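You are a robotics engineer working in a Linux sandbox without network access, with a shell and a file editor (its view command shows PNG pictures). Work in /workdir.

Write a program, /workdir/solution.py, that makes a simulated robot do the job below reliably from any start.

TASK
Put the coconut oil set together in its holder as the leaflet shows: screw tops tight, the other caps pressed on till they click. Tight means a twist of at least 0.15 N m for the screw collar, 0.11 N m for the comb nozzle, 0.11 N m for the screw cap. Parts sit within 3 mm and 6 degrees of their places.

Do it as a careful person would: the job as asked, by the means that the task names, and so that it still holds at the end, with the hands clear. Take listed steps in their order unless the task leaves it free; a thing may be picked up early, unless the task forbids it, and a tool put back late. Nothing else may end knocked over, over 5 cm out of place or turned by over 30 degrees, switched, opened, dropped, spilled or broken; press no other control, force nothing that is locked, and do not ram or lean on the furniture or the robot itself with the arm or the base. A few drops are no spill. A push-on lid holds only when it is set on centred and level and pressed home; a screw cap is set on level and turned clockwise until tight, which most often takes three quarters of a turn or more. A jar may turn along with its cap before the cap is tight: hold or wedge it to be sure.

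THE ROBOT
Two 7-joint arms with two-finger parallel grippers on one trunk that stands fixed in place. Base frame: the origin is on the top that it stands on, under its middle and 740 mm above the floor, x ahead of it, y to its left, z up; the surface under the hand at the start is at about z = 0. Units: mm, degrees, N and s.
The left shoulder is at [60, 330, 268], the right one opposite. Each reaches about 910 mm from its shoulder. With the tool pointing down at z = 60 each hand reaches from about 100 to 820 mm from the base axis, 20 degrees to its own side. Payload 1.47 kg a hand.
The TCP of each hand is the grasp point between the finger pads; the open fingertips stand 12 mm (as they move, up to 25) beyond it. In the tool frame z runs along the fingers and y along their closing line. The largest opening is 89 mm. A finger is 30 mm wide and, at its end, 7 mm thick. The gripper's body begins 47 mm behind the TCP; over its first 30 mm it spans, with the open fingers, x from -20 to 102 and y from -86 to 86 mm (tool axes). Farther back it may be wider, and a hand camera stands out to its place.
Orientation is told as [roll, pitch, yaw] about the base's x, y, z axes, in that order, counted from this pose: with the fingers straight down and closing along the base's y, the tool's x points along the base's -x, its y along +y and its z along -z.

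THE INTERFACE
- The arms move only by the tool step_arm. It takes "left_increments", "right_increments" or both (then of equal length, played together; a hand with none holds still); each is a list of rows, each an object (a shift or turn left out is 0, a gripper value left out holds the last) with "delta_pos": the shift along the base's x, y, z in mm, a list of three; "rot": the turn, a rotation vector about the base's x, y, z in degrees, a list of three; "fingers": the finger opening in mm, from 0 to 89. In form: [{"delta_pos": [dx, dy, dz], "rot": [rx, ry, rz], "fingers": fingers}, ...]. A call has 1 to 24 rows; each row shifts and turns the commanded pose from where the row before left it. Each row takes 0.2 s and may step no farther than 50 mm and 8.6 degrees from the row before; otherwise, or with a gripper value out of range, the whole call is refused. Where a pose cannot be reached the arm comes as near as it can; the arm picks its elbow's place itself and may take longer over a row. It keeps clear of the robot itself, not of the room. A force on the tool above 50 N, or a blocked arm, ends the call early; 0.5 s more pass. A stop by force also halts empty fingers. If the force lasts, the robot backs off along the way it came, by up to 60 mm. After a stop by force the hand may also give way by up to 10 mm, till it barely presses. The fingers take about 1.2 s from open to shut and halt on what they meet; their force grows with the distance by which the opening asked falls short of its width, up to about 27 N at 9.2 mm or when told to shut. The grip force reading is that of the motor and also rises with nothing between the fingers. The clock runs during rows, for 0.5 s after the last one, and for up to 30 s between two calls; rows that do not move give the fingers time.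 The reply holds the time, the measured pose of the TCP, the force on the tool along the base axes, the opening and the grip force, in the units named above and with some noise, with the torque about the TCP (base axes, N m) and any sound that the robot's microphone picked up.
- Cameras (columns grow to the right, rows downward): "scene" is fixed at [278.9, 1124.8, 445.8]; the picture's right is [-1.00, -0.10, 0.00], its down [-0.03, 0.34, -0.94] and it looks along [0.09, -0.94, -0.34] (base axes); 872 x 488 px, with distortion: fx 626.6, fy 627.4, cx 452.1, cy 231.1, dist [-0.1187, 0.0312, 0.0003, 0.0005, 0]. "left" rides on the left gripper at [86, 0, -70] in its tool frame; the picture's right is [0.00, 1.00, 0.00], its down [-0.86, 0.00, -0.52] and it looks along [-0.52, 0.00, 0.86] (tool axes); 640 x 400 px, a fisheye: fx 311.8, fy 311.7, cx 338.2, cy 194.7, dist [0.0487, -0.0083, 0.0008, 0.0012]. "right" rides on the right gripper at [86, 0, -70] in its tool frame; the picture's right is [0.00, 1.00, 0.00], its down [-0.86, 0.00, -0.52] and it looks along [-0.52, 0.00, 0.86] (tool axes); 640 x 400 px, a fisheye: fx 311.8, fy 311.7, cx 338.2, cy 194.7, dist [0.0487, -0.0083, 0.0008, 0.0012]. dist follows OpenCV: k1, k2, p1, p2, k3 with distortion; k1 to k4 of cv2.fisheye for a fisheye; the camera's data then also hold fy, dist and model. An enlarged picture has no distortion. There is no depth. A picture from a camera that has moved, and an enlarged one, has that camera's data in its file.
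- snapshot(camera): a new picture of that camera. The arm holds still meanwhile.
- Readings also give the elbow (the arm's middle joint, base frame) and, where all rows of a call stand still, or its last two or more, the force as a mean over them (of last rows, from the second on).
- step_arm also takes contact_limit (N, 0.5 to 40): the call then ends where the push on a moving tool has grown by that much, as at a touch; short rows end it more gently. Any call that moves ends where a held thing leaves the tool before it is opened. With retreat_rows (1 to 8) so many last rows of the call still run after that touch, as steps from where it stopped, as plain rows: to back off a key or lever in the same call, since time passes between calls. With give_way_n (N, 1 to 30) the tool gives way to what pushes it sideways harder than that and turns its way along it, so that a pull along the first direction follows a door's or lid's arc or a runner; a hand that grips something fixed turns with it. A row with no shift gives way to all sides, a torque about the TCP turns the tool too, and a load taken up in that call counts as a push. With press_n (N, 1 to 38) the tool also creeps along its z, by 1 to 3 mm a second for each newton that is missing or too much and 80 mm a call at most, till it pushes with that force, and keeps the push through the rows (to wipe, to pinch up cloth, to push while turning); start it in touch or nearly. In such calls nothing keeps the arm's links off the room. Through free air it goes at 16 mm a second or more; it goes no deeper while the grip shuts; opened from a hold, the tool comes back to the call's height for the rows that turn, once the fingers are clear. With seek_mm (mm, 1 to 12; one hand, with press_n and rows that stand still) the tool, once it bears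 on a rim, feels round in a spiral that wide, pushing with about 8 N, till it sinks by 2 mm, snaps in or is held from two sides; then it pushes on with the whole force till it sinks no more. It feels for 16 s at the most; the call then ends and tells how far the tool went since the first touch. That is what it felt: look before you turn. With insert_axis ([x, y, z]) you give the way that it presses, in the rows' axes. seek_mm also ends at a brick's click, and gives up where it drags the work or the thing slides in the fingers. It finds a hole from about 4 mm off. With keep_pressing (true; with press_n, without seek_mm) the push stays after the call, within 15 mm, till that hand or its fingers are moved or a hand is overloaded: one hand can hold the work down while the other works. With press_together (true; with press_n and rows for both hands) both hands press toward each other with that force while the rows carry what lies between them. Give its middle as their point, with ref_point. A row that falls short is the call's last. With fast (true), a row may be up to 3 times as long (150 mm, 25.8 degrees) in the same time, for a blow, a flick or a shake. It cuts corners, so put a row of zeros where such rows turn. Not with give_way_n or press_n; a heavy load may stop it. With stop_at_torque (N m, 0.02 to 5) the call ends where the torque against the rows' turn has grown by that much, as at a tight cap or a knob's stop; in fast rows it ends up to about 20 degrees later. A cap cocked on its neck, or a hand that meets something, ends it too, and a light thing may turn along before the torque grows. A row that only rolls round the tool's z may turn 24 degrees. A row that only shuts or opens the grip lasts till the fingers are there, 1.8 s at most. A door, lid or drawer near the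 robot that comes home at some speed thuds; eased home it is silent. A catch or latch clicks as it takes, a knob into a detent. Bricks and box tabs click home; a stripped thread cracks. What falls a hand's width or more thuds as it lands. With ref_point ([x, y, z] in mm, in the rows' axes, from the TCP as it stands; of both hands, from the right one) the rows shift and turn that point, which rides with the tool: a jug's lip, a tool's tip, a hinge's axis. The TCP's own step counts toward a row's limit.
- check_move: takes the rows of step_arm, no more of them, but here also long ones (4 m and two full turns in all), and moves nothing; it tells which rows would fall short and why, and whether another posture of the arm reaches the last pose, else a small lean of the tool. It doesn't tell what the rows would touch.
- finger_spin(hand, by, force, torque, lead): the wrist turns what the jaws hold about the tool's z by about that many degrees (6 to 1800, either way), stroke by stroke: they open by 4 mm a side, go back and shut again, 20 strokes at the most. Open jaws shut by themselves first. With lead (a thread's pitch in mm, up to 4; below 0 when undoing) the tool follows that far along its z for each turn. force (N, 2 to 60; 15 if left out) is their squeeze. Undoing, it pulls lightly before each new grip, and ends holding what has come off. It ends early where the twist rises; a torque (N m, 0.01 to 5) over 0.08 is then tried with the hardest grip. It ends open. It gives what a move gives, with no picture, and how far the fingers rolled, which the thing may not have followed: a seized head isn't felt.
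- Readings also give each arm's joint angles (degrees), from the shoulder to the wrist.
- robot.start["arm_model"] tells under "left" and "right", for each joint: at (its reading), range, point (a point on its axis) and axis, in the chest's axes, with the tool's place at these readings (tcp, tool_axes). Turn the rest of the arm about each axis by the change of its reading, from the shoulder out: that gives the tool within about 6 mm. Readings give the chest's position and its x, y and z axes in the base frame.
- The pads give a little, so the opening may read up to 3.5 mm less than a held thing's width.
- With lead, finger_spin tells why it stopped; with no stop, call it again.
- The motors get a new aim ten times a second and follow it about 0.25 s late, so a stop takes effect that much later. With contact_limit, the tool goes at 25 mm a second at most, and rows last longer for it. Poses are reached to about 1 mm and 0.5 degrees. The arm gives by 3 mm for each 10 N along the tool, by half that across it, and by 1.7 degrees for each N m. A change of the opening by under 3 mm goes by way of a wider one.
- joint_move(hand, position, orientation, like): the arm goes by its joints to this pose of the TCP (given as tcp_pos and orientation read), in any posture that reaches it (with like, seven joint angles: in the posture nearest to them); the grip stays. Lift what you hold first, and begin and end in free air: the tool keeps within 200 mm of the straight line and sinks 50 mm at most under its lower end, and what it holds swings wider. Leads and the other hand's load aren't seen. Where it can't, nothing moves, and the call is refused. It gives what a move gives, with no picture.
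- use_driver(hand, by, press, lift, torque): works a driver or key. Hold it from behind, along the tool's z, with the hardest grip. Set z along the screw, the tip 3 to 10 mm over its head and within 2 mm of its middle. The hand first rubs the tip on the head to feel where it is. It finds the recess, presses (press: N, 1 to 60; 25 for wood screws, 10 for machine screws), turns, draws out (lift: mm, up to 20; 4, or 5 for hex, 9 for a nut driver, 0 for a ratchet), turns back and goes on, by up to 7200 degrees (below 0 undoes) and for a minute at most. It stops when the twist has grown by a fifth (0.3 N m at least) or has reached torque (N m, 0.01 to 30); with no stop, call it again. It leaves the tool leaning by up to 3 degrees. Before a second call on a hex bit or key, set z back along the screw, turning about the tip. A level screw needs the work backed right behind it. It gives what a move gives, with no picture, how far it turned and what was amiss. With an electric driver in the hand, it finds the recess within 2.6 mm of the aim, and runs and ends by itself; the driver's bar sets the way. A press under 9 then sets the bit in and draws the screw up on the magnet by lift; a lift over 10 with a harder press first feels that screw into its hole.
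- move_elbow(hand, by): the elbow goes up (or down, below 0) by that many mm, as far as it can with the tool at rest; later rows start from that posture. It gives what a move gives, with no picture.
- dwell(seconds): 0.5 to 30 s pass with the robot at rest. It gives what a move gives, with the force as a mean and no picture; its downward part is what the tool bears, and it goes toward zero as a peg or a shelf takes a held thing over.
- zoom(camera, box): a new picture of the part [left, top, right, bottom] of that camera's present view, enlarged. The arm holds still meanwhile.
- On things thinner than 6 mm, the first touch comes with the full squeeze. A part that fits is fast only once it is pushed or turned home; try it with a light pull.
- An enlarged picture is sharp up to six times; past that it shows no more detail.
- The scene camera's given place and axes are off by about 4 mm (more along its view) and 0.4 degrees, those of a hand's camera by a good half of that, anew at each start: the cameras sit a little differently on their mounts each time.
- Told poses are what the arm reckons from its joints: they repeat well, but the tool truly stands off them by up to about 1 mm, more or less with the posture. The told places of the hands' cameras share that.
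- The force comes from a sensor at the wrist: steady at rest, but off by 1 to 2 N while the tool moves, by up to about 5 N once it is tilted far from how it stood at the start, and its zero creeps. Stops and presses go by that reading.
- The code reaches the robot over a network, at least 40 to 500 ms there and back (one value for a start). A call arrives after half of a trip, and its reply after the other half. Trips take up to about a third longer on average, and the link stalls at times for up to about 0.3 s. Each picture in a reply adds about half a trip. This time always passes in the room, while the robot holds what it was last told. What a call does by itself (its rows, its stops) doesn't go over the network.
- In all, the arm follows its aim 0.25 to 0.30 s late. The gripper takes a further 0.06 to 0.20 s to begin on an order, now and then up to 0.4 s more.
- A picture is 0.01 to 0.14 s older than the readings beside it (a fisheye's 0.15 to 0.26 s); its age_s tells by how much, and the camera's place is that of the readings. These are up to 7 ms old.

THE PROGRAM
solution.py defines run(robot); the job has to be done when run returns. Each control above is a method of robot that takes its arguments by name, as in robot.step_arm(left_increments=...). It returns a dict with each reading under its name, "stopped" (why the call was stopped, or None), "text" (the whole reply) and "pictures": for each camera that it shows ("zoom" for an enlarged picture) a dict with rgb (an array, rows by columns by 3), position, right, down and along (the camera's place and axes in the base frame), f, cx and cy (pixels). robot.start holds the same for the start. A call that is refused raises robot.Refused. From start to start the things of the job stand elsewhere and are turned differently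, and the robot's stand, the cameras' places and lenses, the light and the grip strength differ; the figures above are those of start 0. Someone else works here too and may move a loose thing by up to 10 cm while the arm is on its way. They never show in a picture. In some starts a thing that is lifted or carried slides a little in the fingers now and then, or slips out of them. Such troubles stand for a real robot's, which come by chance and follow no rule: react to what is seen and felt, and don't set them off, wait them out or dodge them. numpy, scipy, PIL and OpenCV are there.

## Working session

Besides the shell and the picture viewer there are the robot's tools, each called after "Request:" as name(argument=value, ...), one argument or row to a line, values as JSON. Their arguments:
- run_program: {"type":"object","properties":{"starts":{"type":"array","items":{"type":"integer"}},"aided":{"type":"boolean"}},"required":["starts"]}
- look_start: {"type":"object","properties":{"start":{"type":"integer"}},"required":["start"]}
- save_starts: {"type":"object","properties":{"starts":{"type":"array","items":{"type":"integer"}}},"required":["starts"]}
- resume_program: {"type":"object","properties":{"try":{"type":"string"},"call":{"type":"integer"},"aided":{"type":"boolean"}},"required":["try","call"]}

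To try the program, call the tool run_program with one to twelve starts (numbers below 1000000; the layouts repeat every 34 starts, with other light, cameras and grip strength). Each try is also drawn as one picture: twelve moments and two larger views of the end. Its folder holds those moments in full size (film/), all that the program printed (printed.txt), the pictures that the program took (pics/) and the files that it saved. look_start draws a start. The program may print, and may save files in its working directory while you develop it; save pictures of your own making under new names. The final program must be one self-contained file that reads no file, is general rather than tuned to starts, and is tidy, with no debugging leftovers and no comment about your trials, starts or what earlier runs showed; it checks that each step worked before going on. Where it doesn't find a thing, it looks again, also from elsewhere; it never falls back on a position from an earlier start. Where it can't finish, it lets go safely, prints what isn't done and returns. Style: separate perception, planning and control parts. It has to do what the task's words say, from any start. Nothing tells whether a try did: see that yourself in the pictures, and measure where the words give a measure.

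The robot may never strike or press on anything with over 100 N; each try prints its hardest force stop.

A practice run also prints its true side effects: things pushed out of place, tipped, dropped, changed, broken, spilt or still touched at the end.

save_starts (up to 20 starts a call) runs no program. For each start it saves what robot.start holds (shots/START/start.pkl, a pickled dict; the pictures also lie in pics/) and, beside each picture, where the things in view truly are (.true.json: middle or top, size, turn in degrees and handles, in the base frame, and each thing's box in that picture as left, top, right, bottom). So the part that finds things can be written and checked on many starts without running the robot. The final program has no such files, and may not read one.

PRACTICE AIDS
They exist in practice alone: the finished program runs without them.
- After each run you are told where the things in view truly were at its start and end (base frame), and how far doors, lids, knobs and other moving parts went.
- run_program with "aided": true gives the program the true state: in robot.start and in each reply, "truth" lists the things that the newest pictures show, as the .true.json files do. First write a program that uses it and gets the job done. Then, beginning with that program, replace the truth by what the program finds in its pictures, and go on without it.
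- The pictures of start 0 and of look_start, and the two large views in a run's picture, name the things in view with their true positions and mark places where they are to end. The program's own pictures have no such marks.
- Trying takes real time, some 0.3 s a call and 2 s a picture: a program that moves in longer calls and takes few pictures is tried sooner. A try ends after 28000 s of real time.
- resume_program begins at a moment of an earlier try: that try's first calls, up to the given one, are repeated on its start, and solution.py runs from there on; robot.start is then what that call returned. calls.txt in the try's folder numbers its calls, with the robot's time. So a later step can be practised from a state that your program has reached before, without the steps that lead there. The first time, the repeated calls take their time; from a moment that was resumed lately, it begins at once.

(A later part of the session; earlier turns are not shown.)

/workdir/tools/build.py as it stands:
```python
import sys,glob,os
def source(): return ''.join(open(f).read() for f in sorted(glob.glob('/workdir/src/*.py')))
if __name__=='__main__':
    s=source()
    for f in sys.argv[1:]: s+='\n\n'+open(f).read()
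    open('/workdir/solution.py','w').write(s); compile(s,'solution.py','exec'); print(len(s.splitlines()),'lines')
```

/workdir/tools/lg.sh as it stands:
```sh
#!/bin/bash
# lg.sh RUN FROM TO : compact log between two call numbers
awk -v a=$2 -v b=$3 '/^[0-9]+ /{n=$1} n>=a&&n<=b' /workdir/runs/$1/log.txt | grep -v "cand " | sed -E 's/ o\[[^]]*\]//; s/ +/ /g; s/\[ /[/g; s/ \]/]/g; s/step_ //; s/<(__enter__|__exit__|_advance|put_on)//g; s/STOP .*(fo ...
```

Request:
run_program(
  starts=[34,35,36,37,39,40,41,42],
)

```text
start 34: the program ran to its end; ended at 750 s after 453 calls; force stops 0; side effects: none; picture: runs/035_start34/film.png
truly, at the start (base frame, mm): marble bottle holder middle [350.0, 353.0, 16.0], turned -78.0 degrees; brown square bottle middle [632.0, 436.0, 44.0], turned -8.0 degrees; white square bottle middle [549.0, 400.0, 49.0], turned -24.0 degrees; blue square bottle middle [715.0, 381.0, 36.0], turned -52.0 degrees; pump middle [231.0, 40.0, 50.0], turned -135.0 degrees; screw collar middle [479.0, 229.0, 10.0], turned 60.0 degrees; pump button middle [82.0, -117.0, 8.0], turned -97.0 degrees; pump hood middle [174.0, -106.0, 17.0], turned -167.0 degrees; comb nozzle middle [239.0, 120.0, 36.0], turned -149.0 degrees; tip cap middle [523.0, 298.0, 8.0], turned 78.0 degrees; roller ball insert middle [456.0, 84.0, 10.0], turned -85.0 degrees; screw cap middle [328.0, 186.0, 15.0], turned 116.0 degrees; leaflet middle [528.0, -46.0, 133.0], turned -132.0 degrees
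truly, at the end (base frame, mm): marble bottle holder middle [350.0, 353.0, 16.0], turned -78.0 degrees; brown square bottle middle [334.0, 434.0, 52.0], turned 11.0 degrees; white square bottle middle [351.0, 353.0, 57.0], turned -79.0 degrees; blue square bottle middle [366.0, 277.0, 44.0], turned -170.0 degrees; pump middle [333.0, 434.0, 79.0], turned -57.0 degrees; screw collar middle [334.0, 434.0, 95.0], turned -135.0 degrees; pump hood middle [334.0, 434.0, 117.0], turned -135.0 degrees; comb nozzle middle [349.0, 356.0, 131.0], turned 121.0 degrees; tip cap middle [351.0, 353.0, 165.0], turned 79.0 degrees; roller ball insert middle [366.0, 277.0, 84.0], turned -165.0 degrees; screw cap middle [366.0, 277.0, 83.0], turned -28.0 degrees; leaflet middle [528.0, -46.0, 133.0], turned -132.0 degrees
blue bottle: it slipped out of the fingers
blue bottle: it is not where it was
blue bottle: it slipped out of the fingers
pump hood: it came down on a rim
The set is put together.

start 35: the program ran to its end; ended at 707 s after 363 calls; force stops 0; side effects: none; picture: runs/035_start35/film.png
truly, at the start (base frame, mm): marble bottle holder middle [332.0, 265.0, 16.0], turned -132.0 degrees; brown square bottle middle [239.0, 327.0, 44.0], turned -131.0 degrees; white square bottle middle [438.0, 474.0, 49.0], turned -132.0 degrees; blue square bottle middle [435.0, 210.0, 36.0], turned 42.0 degrees; pump middle [231.0, 40.0, 50.0], turned -135.0 degrees; screw collar middle [339.0, -52.0, 10.0], turned -80.0 degrees; pump button middle [363.0, 52.0, 8.0], turned 126.0 degrees; pump hood middle [53.0, 138.0, 17.0], turned -73.0 degrees; comb nozzle middle [572.0, 382.0, 36.0], turned 86.0 degrees; tip cap middle [375.0, 153.0, 8.0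], turned 160.0 degrees; roller ball insert middle [175.0, 181.0, 10.0], turned 73.0 degrees; screw cap middle [328.0, 112.0, 15.0], turned -77.0 degrees; leaflet middle [645.0, 92.0, 133.0], turned -135.0 degrees
truly, at the end (base frame, mm): marble bottle holder middle [331.0, 262.0, 16.0], turned -132.0 degrees; brown square bottle middle [386.0, 323.0, 52.0], turned 137.0 degrees; white square bottle middle [331.0, 262.0, 57.0], turned -133.0 degrees; blue square bottle middle [279.0, 204.0, 44.0], turned 47.0 degrees; pump middle [386.0, 323.0, 79.0], turned -80.0 degrees; screw collar middle [386.0, 323.0, 95.0], turned 105.0 degrees; pump button middle [386.0, 323.0, 122.0], turned -171.0 degrees; pump hood middle [386.0, 323.0, 117.0], turned -104.0 degrees; comb nozzle middle [329.0, 265.0, 131.0], turned 122.0 degrees; tip cap middle [331.0, 262.0, 165.0], turned 168.0 degrees; roller ball insert middle [279.0, 204.0, 84.0], turned 104.0 degrees; screw cap middle [279.0, 204.0, 83.0], turned 31.0 degrees
brown bottle: the left hand fell short of its aim
The set is put together.

start 36: the program ran to its end; ended at 497 s after 330 calls; force stops 0; side effects: none; picture: runs/035_start36/film.png
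truly, at the start (base frame, mm): marble bottle holder middle [230.0, -153.0, 16.0], turned -45.0 degrees; brown square bottle middle [201.0, 73.0, 44.0], turned -30.0 degrees; white square bottle middle [132.0, -10.0, 49.0], turned 105.0 degrees; blue square bottle middle [270.0, -18.0, 36.0], turned -52.0 degrees; pump middle [455.0, -264.0, 50.0], turned -45.0 degrees; screw collar middle [455.0, -166.0, 10.0], turned 55.0 degrees; pump button middle [343.0, -310.0, 8.0], turned -158.0 degrees; pump hood middle [347.0, -145.0, 17.0], turned -71.0 degrees; comb nozzle middle [349.0, -74.0, 36.0], turned 120.0 degrees; tip cap middle [235.0, -286.0, 8.0], turned -179.0 degrees; roller ball insert middle [401.0, -188.0, 10.0], turned -105.0 degrees; screw cap middle [401.0, -471.0, 15.0], turned 75.0 degrees; leaflet middle [538.0, -3.0, 133.0], turned -50.0 degrees
truly, at the end (base frame, mm): marble bottle holder middle [230.0, -153.0, 16.0], turned -45.0 degrees; brown square bottle middle [172.0, -95.0, 52.0], turned -45.0 degrees; white square bottle middle [230.0, -153.0, 57.0], turned -136.0 degrees; blue square bottle middle [285.0, -208.0, 44.0], turned -46.0 degrees; pump middle [172.0, -95.0, 79.0], turned -7.0 degrees; screw collar middle [172.0, -95.0, 95.0], turned 154.0 degrees; pump hood middle [172.0, -95.0, 117.0], turned -25.0 degrees; comb nozzle middle [229.0, -156.0, 131.0], turned -98.0 degrees; tip cap middle [230.0, -153.0, 165.0], turned -146.0 degrees; roller ball insert middle [285.0, -208.0, 84.0], turned -123.0 degrees; screw cap middle [285.0, -208.0, 83.0], turned -96.0 degrees; leaflet middle [538.0, -3.0, 133.0], turned -50.0 degrees
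pump: it slipped out of the fingers
roller ball insert: it is not where it was
The set is put together.

start 37: the program ran to its end; ended at 655 s after 332 calls; force stops 0; side effects: none; picture: runs/035_start37/film.png
truly, at the start (base frame, mm): marble bottle holder middle [396.0, 195.0, 16.0], turned 44.0 degrees; brown square bottle middle [522.0, 394.0, 44.0], turned 59.0 degrees; white square bottle middle [760.0, 304.0, 49.0], turned 124.0 degrees; blue square bottle middle [617.0, 332.0, 36.0], turned -79.0 degrees; pump middle [231.0, 40.0, 50.0], turned -135.0 degrees; screw collar middle [134.0, 89.0, 10.0], turned 107.0 degrees; pump button middle [92.0, -34.0, 8.0], turned -6.0 degrees; pump hood middle [253.0, 219.0, 17.0], turned 84.0 degrees; comb nozzle middle [328.0, 442.0, 36.0], turned -58.0 degrees; tip cap middle [524.0, 183.0, 8.0], turned 56.0 degrees; roller ball insert middle [380.0, 58.0, 10.0], turned -105.0 degrees; screw cap middle [109.0, 24.0, 15.0], turned 73.0 degrees; leaflet middle [556.0, -9.0, 133.0], turned -137.0 degrees
truly, at the end (base frame, mm): marble bottle holder middle [396.0, 195.0, 16.0], turned 44.0 degrees; brown square bottle middle [337.0, 139.0, 52.0], turned 44.0 degrees; white square bottle middle [396.0, 195.0, 57.0], turned 133.0 degrees; blue square bottle middle [452.0, 249.0, 44.0], turned -48.0 degrees; pump middle [337.0, 139.0, 79.0], turned -113.0 degrees; screw collar middle [337.0, 139.0, 95.0], turned -163.0 degrees; pump button middle [337.0, 139.0, 122.0], turned 23.0 degrees; pump hood middle [337.0, 139.0, 117.0], turned 65.0 degrees; comb nozzle middle [394.0, 198.0, 131.0], turned 121.0 degrees; tip cap middle [396.0, 195.0, 165.0], turned 29.0 degrees; roller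 ball insert middle [452.0, 249.0, 84.0], turned 162.0 degrees; screw cap middle [452.0, 249.0, 83.0], turned -92.0 degrees; leaflet middle [556.0, -9.0, 133.0], turned -137.0 degrees
The set is put together.

start 39: the program ran to its end; ended at 787 s after 424 calls; force stops 0; side effects: none; picture: runs/035_start39/film.png
truly, at the start (base frame, mm): marble bottle holder middle [403.0, 246.0, 16.0], turned -45.0 degrees; brown square bottle middle [278.0, 162.0, 44.0], turned -105.0 degrees; white square bottle middle [417.0, 431.0, 49.0], turned 153.0 degrees; blue square bottle middle [519.0, 284.0, 36.0], turned 68.0 degrees; pump middle [231.0, 40.0, 50.0], turned -135.0 degrees; screw collar middle [122.0, 46.0, 10.0], turned 83.0 degrees; pump button middle [272.0, -81.0, 8.0], turned 38.0 degrees; pump hood middle [159.0, 271.0, 17.0], turned 42.0 degrees; comb nozzle middle [267.0, 371.0, 36.0], turned -79.0 degrees; tip cap middle [409.0, 359.0, 8.0], turned -164.0 degrees; roller ball insert middle [288.0, 15.0, 10.0], turned -84.0 degrees; screw cap middle [245.0, 106.0, 15.0], turned -122.0 degrees; leaflet middle [547.0, 16.0, 133.0], turned -131.0 degrees
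truly, at the end (base frame, mm): marble bottle holder middle [403.0, 246.0, 16.0], turned -45.0 degrees; brown square bottle middle [345.0, 304.0, 52.0], turned -135.0 degrees; white square bottle middle [403.0, 246.0, 57.0], turned 134.0 degrees; blue square bottle middle [458.0, 191.0, 44.0], turned 44.0 degrees; pump middle [345.0, 304.0, 79.0], turned -85.0 degrees; screw collar middle [345.0, 304.0, 95.0], turned -134.0 degrees; pump button middle [345.0, 304.0, 122.0], turned -78.0 degrees; pump hood middle [345.0, 304.0, 117.0], turned 164.0 degrees; comb nozzle middle [405.0, 243.0, 131.0], turned -58.0 degrees; tip cap middle [403.0, 246.0, 165.0], turned 172.0 degrees; screw cap middle [458.0, 191.0, 83.0], turned -1.0 degrees; leaflet middle [547.0, 16.0, 133.0], turned -131.0 degrees
pump button: it slipped out of the fingers
The set is put together.

start 40: the program ran to its end; ended at 834 s after 443 calls; force stops 0; side effects: none; picture: runs/035_start40/film.png
truly, at the start (base frame, mm): marble bottle holder middle [517.0, -197.0, 16.0], turned -56.0 degrees; brown square bottle middle [317.0, -375.0, 44.0], turned -122.0 degrees; white square bottle middle [278.0, -200.0, 49.0], turned -146.0 degrees; blue square bottle middle [227.0, -52.0, 36.0], turned 79.0 degrees; pump middle [526.0, -335.0, 50.0], turned -45.0 degrees; screw collar middle [245.0, -483.0, 10.0], turned -40.0 degrees; pump button middle [374.0, -354.0, 8.0], turned -59.0 degrees; pump hood middle [500.0, -512.0, 17.0], turned 80.0 degrees; comb nozzle middle [148.0, -267.0, 36.0], turned -147.0 degrees; tip cap middle [260.0, 42.0, 8.0], turned -80.0 degrees; roller ball insert middle [183.0, -232.0, 10.0], turned -88.0 degrees; screw cap middle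 [246.0, -321.0, 15.0], turned -12.0 degrees; leaflet middle [594.0, -19.0, 133.0], turned -44.0 degrees
truly, at the end (base frame, mm): marble bottle holder middle [517.0, -197.0, 16.0], turned -56.0 degrees; brown square bottle middle [472.0, -129.0, 52.0], turned -56.0 degrees; white square bottle middle [517.0, -197.0, 57.0], turned -146.0 degrees; blue square bottle middle [561.0, -262.0, 44.0], turned -57.0 degrees; pump middle [471.0, -130.0, 79.0], turned -54.0 degrees; screw collar middle [472.0, -129.0, 95.0], turned 159.0 degrees; pump button middle [471.0, -130.0, 122.0], turned -56.0 degrees; pump hood middle [472.0, -129.0, 117.0], turned -177.0 degrees; comb nozzle middle [516.0, -201.0, 131.0], turned -112.0 degrees; tip cap middle [517.0, -197.0, 165.0], turned -131.0 degrees; roller ball insert middle [561.0, -262.0, 84.0], turned 125.0 degrees; screw cap middle [561.0, -262.0, 83.0], turned 94.0 degrees; leaflet middle [594.0, -19.0, 133.0], turned -44.0 degrees
pump hood: it came down on a rim
The set is put together.

start 41: the program ran to its end; ended at 675 s after 400 calls; force stops 0; side effects: none; picture: runs/035_start41/film.png
truly, at the start (base frame, mm): marble bottle holder middle [314.0, 294.0, 16.0], turned 133.0 degrees; brown square bottle middle [450.0, 139.0, 44.0], turned -173.0 degrees; white square bottle middle [722.0, 401.0, 49.0], turned 115.0 degrees; blue square bottle middle [326.0, 451.0, 36.0], turned -60.0 degrees; pump middle [231.0, 40.0, 50.0], turned -135.0 degrees; screw collar middle [-20.0, 96.0, 10.0], turned -171.0 degrees; pump button middle [370.0, 102.0, 8.0], turned 137.0 degrees; pump hood middle [302.0, 150.0, 17.0], turned 164.0 degrees; comb nozzle middle [540.0, 254.0, 36.0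], turned 129.0 degrees; tip cap middle [496.0, 197.0, 8.0], turned -85.0 degrees; roller ball insert middle [239.0, 167.0, 10.0], turned 137.0 degrees; screw cap middle [183.0, 201.0, 15.0], turned 37.0 degrees; leaflet middle [621.0, 81.0, 133.0], turned -137.0 degrees
truly, at the end (base frame, mm): marble bottle holder middle [314.0, 294.0, 16.0], turned 133.0 degrees; brown square bottle middle [369.0, 235.0, 52.0], turned 133.0 degrees; white square bottle middle [314.0, 294.0, 57.0], turned 43.0 degrees; blue square bottle middle [261.0, 351.0, 44.0], turned 42.0 degrees; pump middle [370.0, 235.0, 79.0], turned -97.0 degrees; screw collar middle [369.0, 235.0, 95.0], turned -46.0 degrees; pump button middle [370.0, 235.0, 122.0], turned 150.0 degrees; pump hood middle [369.0, 235.0, 117.0], turned 151.0 degrees; comb nozzle middle [311.0, 296.0, 131.0], turned 156.0 degrees; tip cap middle [314.0, 294.0, 165.0], turned -69.0 degrees; roller ball insert middle [261.0, 351.0, 84.0], turned 74.0 degrees; screw cap middle [261.0, 351.0, 83.0], turned 174.0 degrees; leaflet middle [621.0, 81.0, 133.0], turned -137.0 degrees
blue bottle: the right arm was stopped on its way
blue bottle: the right arm was stopped on its way
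screw collar: the right hand fell short of its aim
The set is put together.

start 42: the program ran to its end; ended at 593 s after 336 calls; force stops 0; side effects: none; picture: runs/035_start42/film.png
truly, at the start (base frame, mm): marble bottle holder middle [376.0, 136.0, 16.0], turned -43.0 degrees; brown square bottle middle [455.0, 251.0, 44.0], turned 75.0 degrees; white square bottle middle [350.0, 319.0, 49.0], turned 145.0 degrees; blue square bottle middle [452.0, 380.0, 36.0], turned 92.0 degrees; pump middle [231.0, 40.0, 50.0], turned -135.0 degrees; screw collar middle [216.0, 137.0, 10.0], turned 117.0 degrees; pump button middle [108.0, 156.0, 8.0], turned 166.0 degrees; pump hood middle [181.0, -78.0, 17.0], turned -43.0 degrees; comb nozzle middle [219.0, 401.0, 36.0], turned -123.0 degrees; tip cap middle [308.0, 352.0, 8.0], turned 132.0 degrees; roller ball insert middle [434.0, 177.0, 10.0], turned -72.0 degrees; screw cap middle [326.0, 2.0, 15.0], turned -101.0 degrees; leaflet middle [572.0, -6.0, 133.0], turned -135.0 degrees
truly, at the end (base frame, mm): marble bottle holder middle [376.0, 136.0, 16.0], turned -43.0 degrees; brown square bottle middle [317.0, 192.0, 52.0], turned 47.0 degrees; white square bottle middle [376.0, 136.0, 57.0], turned 136.0 degrees; blue square bottle middle [433.0, 82.0, 44.0], turned 46.0 degrees; pump middle [317.0, 191.0, 79.0], turned -119.0 degrees; screw collar middle [317.0, 192.0, 95.0], turned -126.0 degrees; pump button middle [317.0, 191.0, 122.0], turned -178.0 degrees; pump hood middle [317.0, 192.0, 117.0], turned -20.0 degrees; comb nozzle middle [378.0, 133.0, 131.0], turned -57.0 degrees; tip cap middle [376.0, 136.0, 165.0], turned 108.0 degrees; roller ball insert middle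 [433.0, 82.0, 84.0], turned -72.0 degrees; screw cap middle [433.0, 82.0, 83.0], turned 67.0 degrees; leaflet middle [572.0, -6.0, 133.0], turned -135.0 degrees
The set is put together.
```

```bash
cd /workdir; ls runs/035_start41 runs/035_start41/pics | head -20; sed -n 1,3p runs/035_start41/calls.txt | cut -c1-300; grep -n -i "stop" runs/035_start41/calls.txt | cut -c1-200 | head -12
```

```text
runs/035_start41:
calls.txt
film
film.png
pics
printed.txt
solution.py

runs/035_start41/pics:
000_left.json
000_left.png
000_right.json
000_right.png
000_scene.json
000_scene.png
004_scene.json
004_scene.png
005_zoom.json
005_zoom.png
006_zoom.json
1 3.4 s step_arm
2 6.2 s step_arm
3 6.3 s snapshot
```

View /workdir/runs/035_start41/film.png

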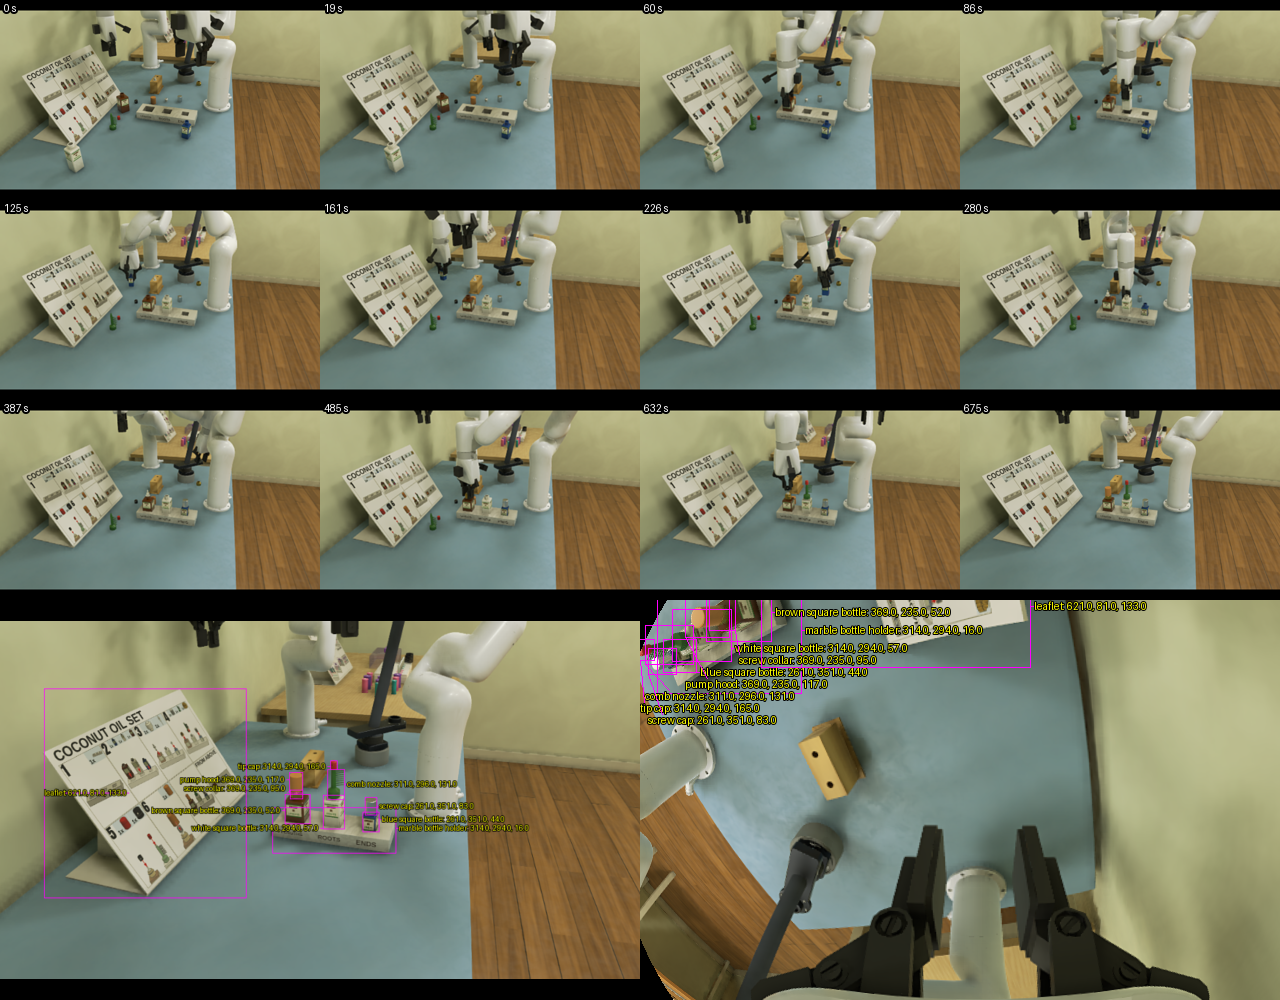

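```bash
cd /workdir && python3 tools/build.py tools/dbg.py; cp /tmp/solution_v1.py tools/solution_v1.py.txt
```

```text
2817 lines
```

Request:
run_program(
  starts=[41,35,40,43,44,45,46,47],
  aided=true,
)

```text
start 41: the program ran to its end; ended at 752 s after 454 calls; force stops 0; side effects: none; picture: runs/036_start41/film.png
truly, at the start (base frame, mm): marble bottle holder middle [314.0, 294.0, 16.0], turned 133.0 degrees; brown square bottle middle [450.0, 139.0, 44.0], turned -173.0 degrees; white square bottle middle [722.0, 401.0, 49.0], turned 115.0 degrees; blue square bottle middle [326.0, 451.0, 36.0], turned -60.0 degrees; pump middle [231.0, 40.0, 50.0], turned -135.0 degrees; screw collar middle [-20.0, 96.0, 10.0], turned -171.0 degrees; pump button middle [370.0, 102.0, 8.0], turned 137.0 degrees; pump hood middle [302.0, 150.0, 17.0], turned 164.0 degrees; comb nozzle middle [540.0, 254.0, 36.0], turned 129.0 degrees; tip cap middle [496.0, 197.0, 8.0], turned -85.0 degrees; roller ball insert middle [239.0, 167.0, 10.0], turned 137.0 degrees; screw cap middle [183.0, 201.0, 15.0], turned 37.0 degrees; leaflet middle [621.0, 81.0, 133.0], turned -137.0 degrees
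truly, at the end (base frame, mm): marble bottle holder middle [314.0, 294.0, 16.0], turned 133.0 degrees; brown square bottle middle [369.0, 235.0, 52.0], turned 133.0 degrees; white square bottle middle [314.0, 294.0, 57.0], turned 43.0 degrees; blue square bottle middle [260.0, 351.0, 44.0], turned -138.0 degrees; pump middle [369.0, 235.0, 79.0], turned -100.0 degrees; screw collar middle [369.0, 235.0, 95.0], turned -46.0 degrees; pump button middle [369.0, 235.0, 122.0], turned 106.0 degrees; pump hood middle [369.0, 235.0, 117.0], turned 151.0 degrees; comb nozzle middle [311.0, 297.0, 131.0], turned 146.0 degrees; tip cap middle [314.0, 294.0, 165.0], turned -69.0 degrees; screw cap middle [260.0, 351.0, 83.0], turned 178.0 degrees; leaflet middle [621.0, 81.0, 133.0], turned -137.0 degrees
blue bottle: the right arm was stopped on its way
blue bottle: the right arm was stopped on its way
screw collar: the right hand fell short of its aim
pump button: its place is not where it was
pump button: its place is not where it was
The set is put together.

start 35: the program ran to its end; ended at 666 s after 351 calls; force stops 0; side effects: none; picture: runs/036_start35/film.png
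truly, at the start (base frame, mm): marble bottle holder middle [332.0, 265.0, 16.0], turned -132.0 degrees; brown square bottle middle [239.0, 327.0, 44.0], turned -131.0 degrees; white square bottle middle [438.0, 474.0, 49.0], turned -132.0 degrees; blue square bottle middle [435.0, 210.0, 36.0], turned 42.0 degrees; pump middle [231.0, 40.0, 50.0], turned -135.0 degrees; screw collar middle [339.0, -52.0, 10.0], turned -80.0 degrees; pump button middle [363.0, 52.0, 8.0], turned 126.0 degrees; pump hood middle [53.0, 138.0, 17.0], turned -73.0 degrees; comb nozzle middle [572.0, 382.0, 36.0], turned 86.0 degrees; tip cap middle [375.0, 153.0, 8.0], turned 160.0 degrees; roller ball insert middle [175.0, 181.0, 10.0], turned 73.0 degrees; screw cap middle [328.0, 112.0, 15.0], turned -77.0 degrees; leaflet middle [645.0, 92.0, 133.0], turned -135.0 degrees
truly, at the end (base frame, mm): marble bottle holder middle [332.0, 265.0, 16.0], turned -132.0 degrees; brown square bottle middle [386.0, 326.0, 52.0], turned 138.0 degrees; white square bottle middle [332.0, 265.0, 57.0], turned -132.0 degrees; blue square bottle middle [280.0, 207.0, 44.0], turned 47.0 degrees; pump middle [387.0, 326.0, 79.0], turned -81.0 degrees; screw collar middle [386.0, 326.0, 95.0], turned 107.0 degrees; pump button middle [387.0, 326.0, 122.0], turned -170.0 degrees; pump hood middle [386.0, 326.0, 117.0], turned -103.0 degrees; comb nozzle middle [330.0, 268.0, 131.0], turned 123.0 degrees; tip cap middle [332.0, 265.0, 165.0], turned 165.0 degrees; roller ball insert middle [280.0, 207.0, 84.0], turned 90.0 degrees; screw cap middle [280.0, 207.0, 83.0], turned 90.0 degrees
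The set is put together.

start 40: the program ran to its end; ended at 701 s after 381 calls; force stops 0; side effects: none; picture: runs/036_start40/film.png
truly, at the start (base frame, mm): marble bottle holder middle [517.0, -197.0, 16.0], turned -56.0 degrees; brown square bottle middle [317.0, -375.0, 44.0], turned -122.0 degrees; white square bottle middle [278.0, -200.0, 49.0], turned -146.0 degrees; blue square bottle middle [227.0, -52.0, 36.0], turned 79.0 degrees; pump middle [526.0, -335.0, 50.0], turned -45.0 degrees; screw collar middle [245.0, -483.0, 10.0], turned -40.0 degrees; pump button middle [374.0, -354.0, 8.0], turned -59.0 degrees; pump hood middle [500.0, -512.0, 17.0], turned 80.0 degrees; comb nozzle middle [148.0, -267.0, 36.0], turned -147.0 degrees; tip cap middle [260.0, 42.0, 8.0], turned -80.0 degrees; roller ball insert middle [183.0, -232.0, 10.0], turned -88.0 degrees; screw cap middle [246.0, -321.0, 15.0], turned -12.0 degrees; leaflet middle [594.0, -19.0, 133.0], turned -44.0 degrees
truly, at the end (base frame, mm): marble bottle holder middle [517.0, -197.0, 16.0], turned -56.0 degrees; brown square bottle middle [471.0, -129.0, 52.0], turned -56.0 degrees; white square bottle middle [516.0, -197.0, 57.0], turned -147.0 degrees; blue square bottle middle [561.0, -262.0, 44.0], turned -58.0 degrees; pump middle [471.0, -130.0, 79.0], turned -43.0 degrees; screw collar middle [471.0, -129.0, 95.0], turned 158.0 degrees; pump button middle [471.0, -130.0, 122.0], turned -56.0 degrees; pump hood middle [471.0, -129.0, 117.0], turned 93.0 degrees; comb nozzle middle [515.0, -201.0, 131.0], turned -111.0 degrees; tip cap middle [516.0, -197.0, 165.0], turned -119.0 degrees; roller ball insert middle [561.0, -262.0, 84.0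], turned 124.0 degrees; screw cap middle [561.0, -262.0, 83.0], turned 140.0 degrees; leaflet middle [594.0, -19.0, 133.0], turned -44.0 degrees
screw cap: it is not where it was
The set is put together.

start 43: the program ran to its end; ended at 540 s after 339 calls; force stops 0; side effects: none; picture: runs/036_start43/film.png
truly, at the start (base frame, mm): marble bottle holder middle [336.0, 317.0, 16.0], turned 131.0 degrees; brown square bottle middle [593.0, 534.0, 44.0], turned -171.0 degrees; white square bottle middle [638.0, 351.0, 49.0], turned -66.0 degrees; blue square bottle middle [295.0, 201.0, 36.0], turned 112.0 degrees; pump middle [231.0, 40.0, 50.0], turned -135.0 degrees; screw collar middle [111.0, 48.0, 10.0], turned -100.0 degrees; pump button middle [280.0, 130.0, 8.0], turned 58.0 degrees; pump hood middle [95.0, -95.0, 17.0], turned 164.0 degrees; comb nozzle middle [249.0, 286.0, 36.0], turned -53.0 degrees; tip cap middle [439.0, 163.0, 8.0], turned -165.0 degrees; roller ball insert middle [354.0, 16.0, 10.0], turned -114.0 degrees; screw cap middle [294.0, -40.0, 15.0], turned 2.0 degrees; leaflet middle [642.0, 61.0, 133.0], turned -133.0 degrees
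truly, at the end (base frame, mm): marble bottle holder middle [336.0, 317.0, 16.0], turned 131.0 degrees; brown square bottle middle [389.0, 255.0, 52.0], turned 131.0 degrees; white square bottle middle [335.0, 317.0, 57.0], turned -140.0 degrees; blue square bottle middle [285.0, 376.0, 44.0], turned 130.0 degrees; pump middle [388.0, 255.0, 79.0], turned -106.0 degrees; screw collar middle [389.0, 255.0, 95.0], turned 74.0 degrees; pump button middle [388.0, 255.0, 122.0], turned 69.0 degrees; pump hood middle [389.0, 255.0, 117.0], turned -166.0 degrees; comb nozzle middle [339.0, 319.0, 131.0], turned 17.0 degrees; tip cap middle [335.0, 317.0, 165.0], turned -131.0 degrees; roller ball insert middle [285.0, 376.0, 84.0], turned -106.0 degrees; screw cap middle [285.0, 376.0, 83.0], turned -149.0 degrees
roller ball insert: it is not where it was
The set is put together.

start 44: the program ran to its end; ended at 659 s after 385 calls; force stops 0; side effects: none; picture: runs/036_start44/film.png
truly, at the start (base frame, mm): marble bottle holder middle [317.0, 382.0, 16.0], turned 99.0 degrees; brown square bottle middle [541.0, 335.0, 44.0], turned -138.0 degrees; white square bottle middle [750.0, 299.0, 49.0], turned -131.0 degrees; blue square bottle middle [495.0, 418.0, 36.0], turned 106.0 degrees; pump middle [231.0, 40.0, 50.0], turned -135.0 degrees; screw collar middle [285.0, 109.0, 10.0], turned -143.0 degrees; pump button middle [193.0, 113.0, 8.0], turned 88.0 degrees; pump hood middle [322.0, -59.0, 17.0], turned -39.0 degrees; comb nozzle middle [326.0, 154.0, 36.0], turned -12.0 degrees; tip cap middle [438.0, 235.0, 8.0], turned 8.0 degrees; roller ball insert middle [232.0, 209.0, 10.0], turned -46.0 degrees; screw cap middle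 [149.0, 90.0, 15.0], turned 87.0 degrees; leaflet middle [553.0, 81.0, 133.0], turned -146.0 degrees
truly, at the end (base frame, mm): marble bottle holder middle [317.0, 382.0, 16.0], turned 99.0 degrees; brown square bottle middle [330.0, 301.0, 52.0], turned -171.0 degrees; white square bottle middle [317.0, 382.0, 57.0], turned -81.0 degrees; blue square bottle middle [305.0, 459.0, 44.0], turned -173.0 degrees; screw collar middle [330.0, 301.0, 95.0], turned -7.0 degrees; pump button middle [329.0, 301.0, 122.0], turned 128.0 degrees; pump hood middle [330.0, 301.0, 117.0], turned 105.0 degrees; comb nozzle middle [314.0, 383.0, 131.0], turned 153.0 degrees; tip cap middle [317.0, 382.0, 165.0], turned 33.0 degrees; screw cap middle [305.0, 459.0, 83.0], turned -105.0 degrees; leaflet middle [553.0, 81.0, 133.0], turned -146.0 degrees
screw cap: no arm can get at it
The set is put together.

start 45: the program ran to its end; ended at 902 s after 465 calls; force stops 0; side effects: none; picture: runs/036_start45/film.png
truly, at the start (base frame, mm): marble bottle holder middle [361.0, 361.0, 16.0], turned -54.0 degrees; brown square bottle middle [302.0, 234.0, 44.0], turned -80.0 degrees; white square bottle middle [523.0, 372.0, 49.0], turned 84.0 degrees; blue square bottle middle [477.0, 425.0, 36.0], turned -96.0 degrees; pump middle [231.0, 40.0, 50.0], turned -135.0 degrees; screw collar middle [436.0, 126.0, 10.0], turned -37.0 degrees; pump button middle [278.0, -10.0, 8.0], turned 84.0 degrees; pump hood middle [138.0, 207.0, 17.0], turned -15.0 degrees; comb nozzle middle [297.0, 126.0, 36.0], turned -83.0 degrees; tip cap middle [683.0, 367.0, 8.0], turned 175.0 degrees; roller ball insert middle [195.0, 243.0, 10.0], turned 93.0 degrees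; screw cap middle [86.0, 87.0, 15.0], turned -145.0 degrees; leaflet middle [539.0, -20.0, 133.0], turned -140.0 degrees
truly, at the end (base frame, mm): marble bottle holder middle [358.0, 360.0, 16.0], turned -53.0 degrees; brown square bottle middle [308.0, 425.0, 52.0], turned -142.0 degrees; white square bottle middle [358.0, 360.0, 57.0], turned 37.0 degrees; blue square bottle middle [406.0, 298.0, 44.0], turned -144.0 degrees; pump middle [308.0, 425.0, 79.0], turned -66.0 degrees; screw collar middle [308.0, 425.0, 95.0], turned 129.0 degrees; pump button middle [308.0, 425.0, 122.0], turned 150.0 degrees; pump hood middle [308.0, 425.0, 117.0], turned 80.0 degrees; comb nozzle middle [355.0, 363.0, 131.0], turned 136.0 degrees; tip cap middle [358.0, 360.0, 165.0], turned -178.0 degrees; roller ball insert middle [406.0, 298.0, 84.0], turned 144.0 degrees; screw cap middle [406.0, 298.0, 83.0], turned 19.0 degrees; leaflet middle [539.0, -20.0, 133.0], turned -140.0 degrees
brown bottle: it stands too high
brown bottle: it is not where it was
brown bottle: it came down on a rim
screw cap: it came down on a rim
The set is put together.

start 46: the program ran to its end; ended at 526 s after 321 calls; force stops 0; side effects: none; picture: runs/036_start46/film.png
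truly, at the start (base frame, mm): marble bottle holder middle [286.0, -300.0, 16.0], turned 123.0 degrees; brown square bottle middle [349.0, -186.0, 44.0], turned -48.0 degrees; white square bottle middle [132.0, -152.0, 49.0], turned -7.0 degrees; blue square bottle middle [407.0, -46.0, 36.0], turned -138.0 degrees; pump middle [526.0, -335.0, 50.0], turned -45.0 degrees; screw collar middle [466.0, -406.0, 10.0], turned 38.0 degrees; pump button middle [572.0, -213.0, 8.0], turned 56.0 degrees; pump hood middle [394.0, -262.0, 17.0], turned 41.0 degrees; comb nozzle middle [249.0, -69.0, 36.0], turned -126.0 degrees; tip cap middle [164.0, 82.0, 8.0], turned 88.0 degrees; roller ball insert middle [673.0, -495.0, 10.0], turned -128.0 degrees; screw cap middle [679.0, -372.0, 15.0], turned 169.0 degrees; leaflet middle [597.0, -24.0, 133.0], turned -43.0 degrees
truly, at the end (base frame, mm): marble bottle holder middle [286.0, -300.0, 16.0], turned 123.0 degrees; brown square bottle middle [331.0, -368.0, 52.0], turned -57.0 degrees; white square bottle middle [286.0, -300.0, 57.0], turned -57.0 degrees; blue square bottle middle [243.0, -234.0, 44.0], turned -148.0 degrees; screw collar middle [331.0, -368.0, 95.0], turned 145.0 degrees; pump hood middle [331.0, -368.0, 117.0], turned 17.0 degrees; comb nozzle middle [289.0, -301.0, 131.0], turned -29.0 degrees; tip cap middle [286.0, -300.0, 165.0], turned 71.0 degrees; screw cap middle [243.0, -234.0, 83.0], turned -22.0 degrees; leaflet middle [597.0, -24.0, 133.0], turned -43.0 degrees
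The set is put together.

start 47: the program ran to its end; ended at 736 s after 392 calls; force stops 0; side effects: none; picture: runs/036_start47/film.png
truly, at the start (base frame, mm): marble bottle holder middle [236.0, 202.0, 16.0], turned 21.0 degrees; brown square bottle middle [404.0, 331.0, 44.0], turned 143.0 degrees; white square bottle middle [626.0, 150.0, 49.0], turned 48.0 degrees; blue square bottle middle [514.0, 216.0, 36.0], turned 34.0 degrees; pump middle [160.0, -31.0, 50.0], turned -135.0 degrees; screw collar middle [287.0, -15.0, 10.0], turned -49.0 degrees; pump button middle [123.0, -169.0, 8.0], turned 101.0 degrees; pump hood middle [23.0, 170.0, 17.0], turned 41.0 degrees; comb nozzle middle [311.0, 438.0, 36.0], turned -50.0 degrees; tip cap middle [384.0, 175.0, 8.0], turned 97.0 degrees; roller ball insert middle [373.0, 123.0, 10.0], turned 75.0 degrees; leaflet middle [459.0, -57.0, 133.0], turned -134.0 degrees
truly, at the end (base frame, mm): marble bottle holder middle [236.0, 202.0, 16.0], turned 21.0 degrees; brown square bottle middle [159.0, 172.0, 52.0], turned 110.0 degrees; white square bottle middle [237.0, 202.0, 57.0], turned -70.0 degrees; blue square bottle middle [309.0, 229.0, 44.0], turned 19.0 degrees; pump middle [160.0, 172.0, 79.0], turned -159.0 degrees; screw collar middle [159.0, 172.0, 95.0], turned -78.0 degrees; pump button middle [160.0, 172.0, 122.0], turned 62.0 degrees; pump hood middle [159.0, 172.0, 117.0], turned 83.0 degrees; comb nozzle middle [236.0, 205.0, 131.0], turned 105.0 degrees; tip cap middle [237.0, 202.0, 165.0], turned 123.0 degrees; screw cap middle [309.0, 229.0, 83.0], turned -42.0 degrees; leaflet middle [459.0, -57.0, 133.0], turned -134.0 degrees
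The set is put together.
```

```bash
cd /workdir; grep -B3 "PRINT blue bottle: the right\|fell short" runs/036_start41/log.txt | sed -E 's/ +/ /g' | cut -c1-330; grep -B6 "PRINT pump button: its place" runs/036_start41/log.txt | sed -E 's/ o\[[^]]*\]//; s/ +/ /g' | cut -c1-170
```

```text
92 147s joint r _hop<joints<_reach p[317.1 294.7 182.8] o[ 0.1 -0.1 -46.9] F[-0.1 -0.1 -0.7] Mz 0.00 w 28.0 dq 2
93 149s step_ r line<_hovering<__enter__ p[300.6 312.4 166.3] o[ 0.3 -0.1 -47. ] F[ 0.1 -0.3 -0.4] Mz 0.01 w 28.0 STOP stopped in row 2 (right hand): the force on the tool changed by as much as was asked; the commanded pose now lies on the row's line, as far along as t
94 151s step_ r _hovering<__enter__<fit p[357.2 255.8 242.6] o[ 0.4 -0.1 -47. ] F[ 0.1 0.1 -0.6] Mz 0.01 w 28.0
PRINT blue bottle: the right arm was stopped on its way
--
107 180s joint r _hop<joints<_reach p[316.8 295.4 182.1] o[ -0.1 0.1 133.4] F[ 0.1 -0.1 -0.9] Mz 0.01 w 28.0 dq 1
108 182s step_ r line<_hovering<__enter__ p[300.2 313.1 166.2] o[ -0.5 0.2 133.4] F[ 0.2 0. -0.8] Mz 0.01 w 28.0 STOP stopped in row 2 (right hand): the force on the tool changed by as much as was asked; the commanded pose now lies on the row's line, as far along as t
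109 184s step_ r _hovering<__enter__<fit p[356.9 256.6 242.4] o[ -0.5 0.3 133.4] F[ 0.1 -0.1 -0.7] Mz 0.02 w 28.0
PRINT blue bottle: the right arm was stopped on its way
--
228 381s joint r _hop<joints<_reach p[-18. 108.7 152.8] o[ -0.1 -14.9 -89.8] F[ 0.3 -0.5 -0.2] Mz 0.00 w 40.9 dq 2
229 384s step_ r line<_hovering<__enter__ p[-17.6 108.1 99. ] o[ -0.1 -15. -89.9] F[ 0.3 -0.4 -0.3] Mz 0.01 w 40.9
230 385s step_ r _hovering<__enter__<take p[-17.9 108.4 159.9] o[ -0.1 -14.9 -89.9] F[-0.2 -0.1 0.4] Mz 0.01 w 40.9
PRINT screw collar: the right hand fell short of its aim
377 640s step_ l line<_hovering<__enter__ p[369.7 234.4 162.5] F[1.1 0.4 0.4] Mz 0.01 w 16.1 miss[-0.1 -0.5 21.2]
378 0s zoom l look<_take_aim<fit pic60
 fit button in_hand<_take_aim<fit sup 0.65/296 d[-0.2 -0. 0. ] r[0. 0. 0.] true[-0.4 -0.6 -0.6]
 fit button in_hand<_take_aim<fit sup 0.66/290 d[-0.4 0. -0.2] r[0. 0. 0.] true[-0.6 -0.6 -0.8]
 fit pump track<_take_aim<fit sup 0.30/79 d[-0. -0.2 0. ] r[0. 0. 0.] true[-0.2 -0.2 -0.3]
379 642s step_ l _hovering<__exit__<fit p[369.7 234. 184.7] F[1.2 0.6 0.1] Mz 0.00 w 16.1
PRINT pump button: its place is not where it was
--
398 673s step_ l line<_hovering<__enter__ p[258.8 353.9 162.6] F[0.7 0.4 0.3] Mz 0.01 w 15.7 miss[ 0.2 0.1 21.5]
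399 0s zoom l look<_take_aim<fit pic66
 fit button in_hand<_take_aim<fit sup 0.87/201 d[-0.3 0. 0. ] r[0. 0. 0.] true[-0.7 0. -0.3]
 fit button in_hand<_take_aim<fit sup 0.86/201 d[-0.2 0. 0.1] r[0. 0. 0.] true[-0.6 0. -0.2]
 fit pump track<_take_aim<fit sup 0.10/74 d[-3.6 3.9 0. ] r[0. 0. 0.] true[-85.6 144.7 -0.3]
400 675s step_ l _hovering<__exit__<fit p[258.1 353.6 184.4] F[0.9 0.6 0.2] Mz -0.01 w 15.7
PRINT pump button: its place is not where it was
```

```bash
cd /workdir && n=$(grep -B3 -m1 "stands too high" runs/036_start45/log.txt | grep -oE "^[0-9]+" | tail -1); W=160 tools/lg.sh 036_start45 $((n-14)) $((n+36)) | grep -v "joint\|snaps\|_standing\|_fallen\|False\|_close_up"
```

```text
43 62s l line<_grip<take p[302.3 233.3 71.4] F[0.3 0.3 0.1] Mz 0.00 w 56.2
44 64s l fingers<_grip<take p[302.4 233.4 71.5] F[0.2 0.5 0.3] Mz 0.00 w 42.1
45 66s l _hovering<take p[301.4 233.9 193.6] F[0.8 0.6 -1.7] Mz 0.00 w 42.1
47 72s l line<_hovering p[312.2 425.7 117.3] F[0.5 0.3 -1.7] Mz 0.00 w 42.1 miss[-0.7 -0.1 37.8]
48 0s zoom l look<_take_aim<fit pic33
 fit brown in_hand<_take_aim<fit sup 0.68/271 d[-0. -0.1 0.] r[-0. -0. 0.1] true[-0.4 -0.2 -0.2] 0.4
 fit brown in_hand<_take_aim<fit sup 0.76/271 d[-0.4 -0.1 -0.4] r[-0. -0. 0.1] true[-0.7 -0.2 -0.6] 0.4
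 fit holder track<_take_aim<fit sup 0.86/165 d[1.2 0.8 0.] r[0. 0. -0.] true[0.3 -0.5 0.] 0.2
49 74s l line<_insert<_bring_home p[313.8 427.6 107.1] F[0.1 0.5 -1.7] Mz 0.01 w 42.1 miss[0.3 0.2 27.2]
50 76s l _lower<_push_in<_insert p[313.4 427.5 101.7] F[0. 0.2 -1.6] Mz 0.01 w 42.1 miss[-0.1 0.1 21.8] STOP force on the tool changed
51 78s l _lower<_push_in<_insert p[313.2 427.4 101.8] F[-0.1 0.4 -1.7] Mz 0.01 w 42.1 miss[0.2 -0.4 21.9] STOP force on the tool changed
52 96s l _push_in<_insert<_bring_home p[310.5 424.6 80.2] F[-1. 0.1 5.4] Mz 0.29 w 42.1 miss[-4.1 -2.3 0.4]
53 97s l bear<_release<_bring_home p[310.6 424.6 80.2] F[-12.8 4.5 8.9] Mz 0.30 w 42.1 miss[-4. -2.2 0.4]
54 100s l fingers<_release<_bring_home p[310.5 424.7 80.2] F[-0. 0.5 -0.3] Mz 0.00 w 54.4
55 101s l line<_bring_home<fit p[315. 423.6 115.5] F[0.2 0.4 -0.3] Mz 0.00 w 54.4
56 0s zoom l look<_look_at<_inspect pic34
 fit brown seated<_inspect<_bring_home sup 0.33/258 d[-0.8 -0.8 6.1] r[0. 0. -0.1] true[3.7 -1.5 6.1] 0.3
57 104s l _hovering<fit p[315. 423.3 192.] F[0.1 0.3 0.3] Mz 0.00 w 54.4
PRINT brown bottle: it stands too high
58 106s l fingers<fasten_again p[315. 423.3 191.7] F[0.1 0.3 0.1] Mz 0.00 w 56.2
60 110s l line<_hovering p[312.7 425.7 144.4] F[0.1 0.6 0.] Mz 0.00 w 56.2
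61 0s zoom l look<_look_at<_aim_at pic35
 fit brown track<_aim_at<_grip sup 0.31/261 d[-0.6 0.5 0.] r[0. 0. 0.1] true[3.1 -1. 6.1] 0.3
62 112s l _hovering<fasten_again p[312.3 426. 193.5] F[-0.1 0.1 -0.2] Mz 0.00 w 56.2
PRINT brown bottle: it is not where it was
 bears brown identify<_examine<search True sup 0.44/254 col 0.20 tilt 0 at[310.6 425.9 10.7] true[1.6 0.9 2.7] -0.1
69 121s l fingers<fasten_again p[312.3 426.1 193.3] F[-0.1 0.2 -0.2] Mz 0.00 w 56.2
71 125s l line<_hovering p[310.4 426. 139.9] F[0.2 0.3 0.] Mz 0.01 w 56.2
72 0s zoom l look<_look_at<_aim_at pic42
 fit brown track<_aim_at<_grip sup 0.42/263 d[-0.2 -0.1 0.] r[0. 0. 0.4] true[1.6 -0.3 2.7] 0.4
73 130s l line<_grip<fasten_again p[310.5 425.7 82.] F[0.1 0.6 -0.2] Mz 0.00 w 56.2
74 132s l fingers<_grip<fasten_again p[310.4 425.9 82.2] F[0.1 0.5 0.] Mz 0.00 w 42.1
75 133s l _lower<_push_in<_insert p[310.4 426. 82.2] F[-0.6 0.2 0.4] Mz -0.01 w 42.1 miss[-2.7 -1.3 2.7] STOP force on the tool changed
76 135s l _lower<_push_in<_insert p[310.5 426.1 82.3] F[-3.8 -0.6 1.8] Mz 0.11 w 42.1 miss[-3. -1.1 2.8] STOP force on the tool changed
77 139s l _push_in<_insert<_bring_home p[308. 426.9 82.9] F[-2.4 -1.2 7.1] Mz 0.04 w 42.1 miss[-4.1 -1.1 3.4] STOP stopped in row 3 (left hand): it sank and bea
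78 141s l _hovering<fasten_again p[307.9 426.8 193.4] F[0.4 0.1 -1.2] Mz 0.01 w 42.1
PRINT brown bottle: it came down on a rim
80 148s l line<_hovering p[456.9 564.9 105.9] F[0.2 0.3 -1.7] Mz 0.01 w 42.1
81 151s l _lower<set_down<_unload p[457.3 565. 74.1] F[0.1 0.3 0.1] Mz 0.02 w 42.1 STOP force on the tool changed
82 152s l bear<_release<set_down p[457.3 565. 74.1] F[0.3 0.3 0.1] Mz 0.01 w 42.1
83 154s l fingers<_release<set_down p[457.3 565. 74.] F[0.1 0.2 0.1] Mz 0.01 w 54.4
84 156s l _hovering<set_down p[456.5 564.5 193.] F[-0.1 0. -0.2] Mz 0.01 w 54.4
85 158s l fingers<take p[456.7 564.6 192.9] F[0.1 0.5 0.1] Mz 0.01 w 56.5
87 163s l line<_hovering p[457.3 564.7 129.2] F[0.4 0.5 -0.1] Mz 0.00 w 56.5
88 0s zoom l look<_look_at<_aim_at pic43
 fit brown track<_aim_at<_grip sup 0.68/274 d[-1.3 -0. 0.] r[0. 0. 0.2] true[0.6 -1.2 -0.1] 0.3
89 167s l line<_grip<take p[456.1 564.1 71.3] F[0. 0.5 -0.1] Mz 0.00 w 56.5
90 170s l fingers<_grip<take p[456.1 564.2 71.6] F[0. 0.5 0.2] Mz 0.00 w 42.1
91 172s l _hovering<take p[455.6 564.5 193.5] F[0.1 0.4 -1.6] Mz 0.00 w 42.1
93 178s l line<_hovering p[312.5 426.9 117.3] F[-0.2 0.3 -1.4] Mz 0.00 w 42.1 miss[-0.6 -0.2 37.6]
```

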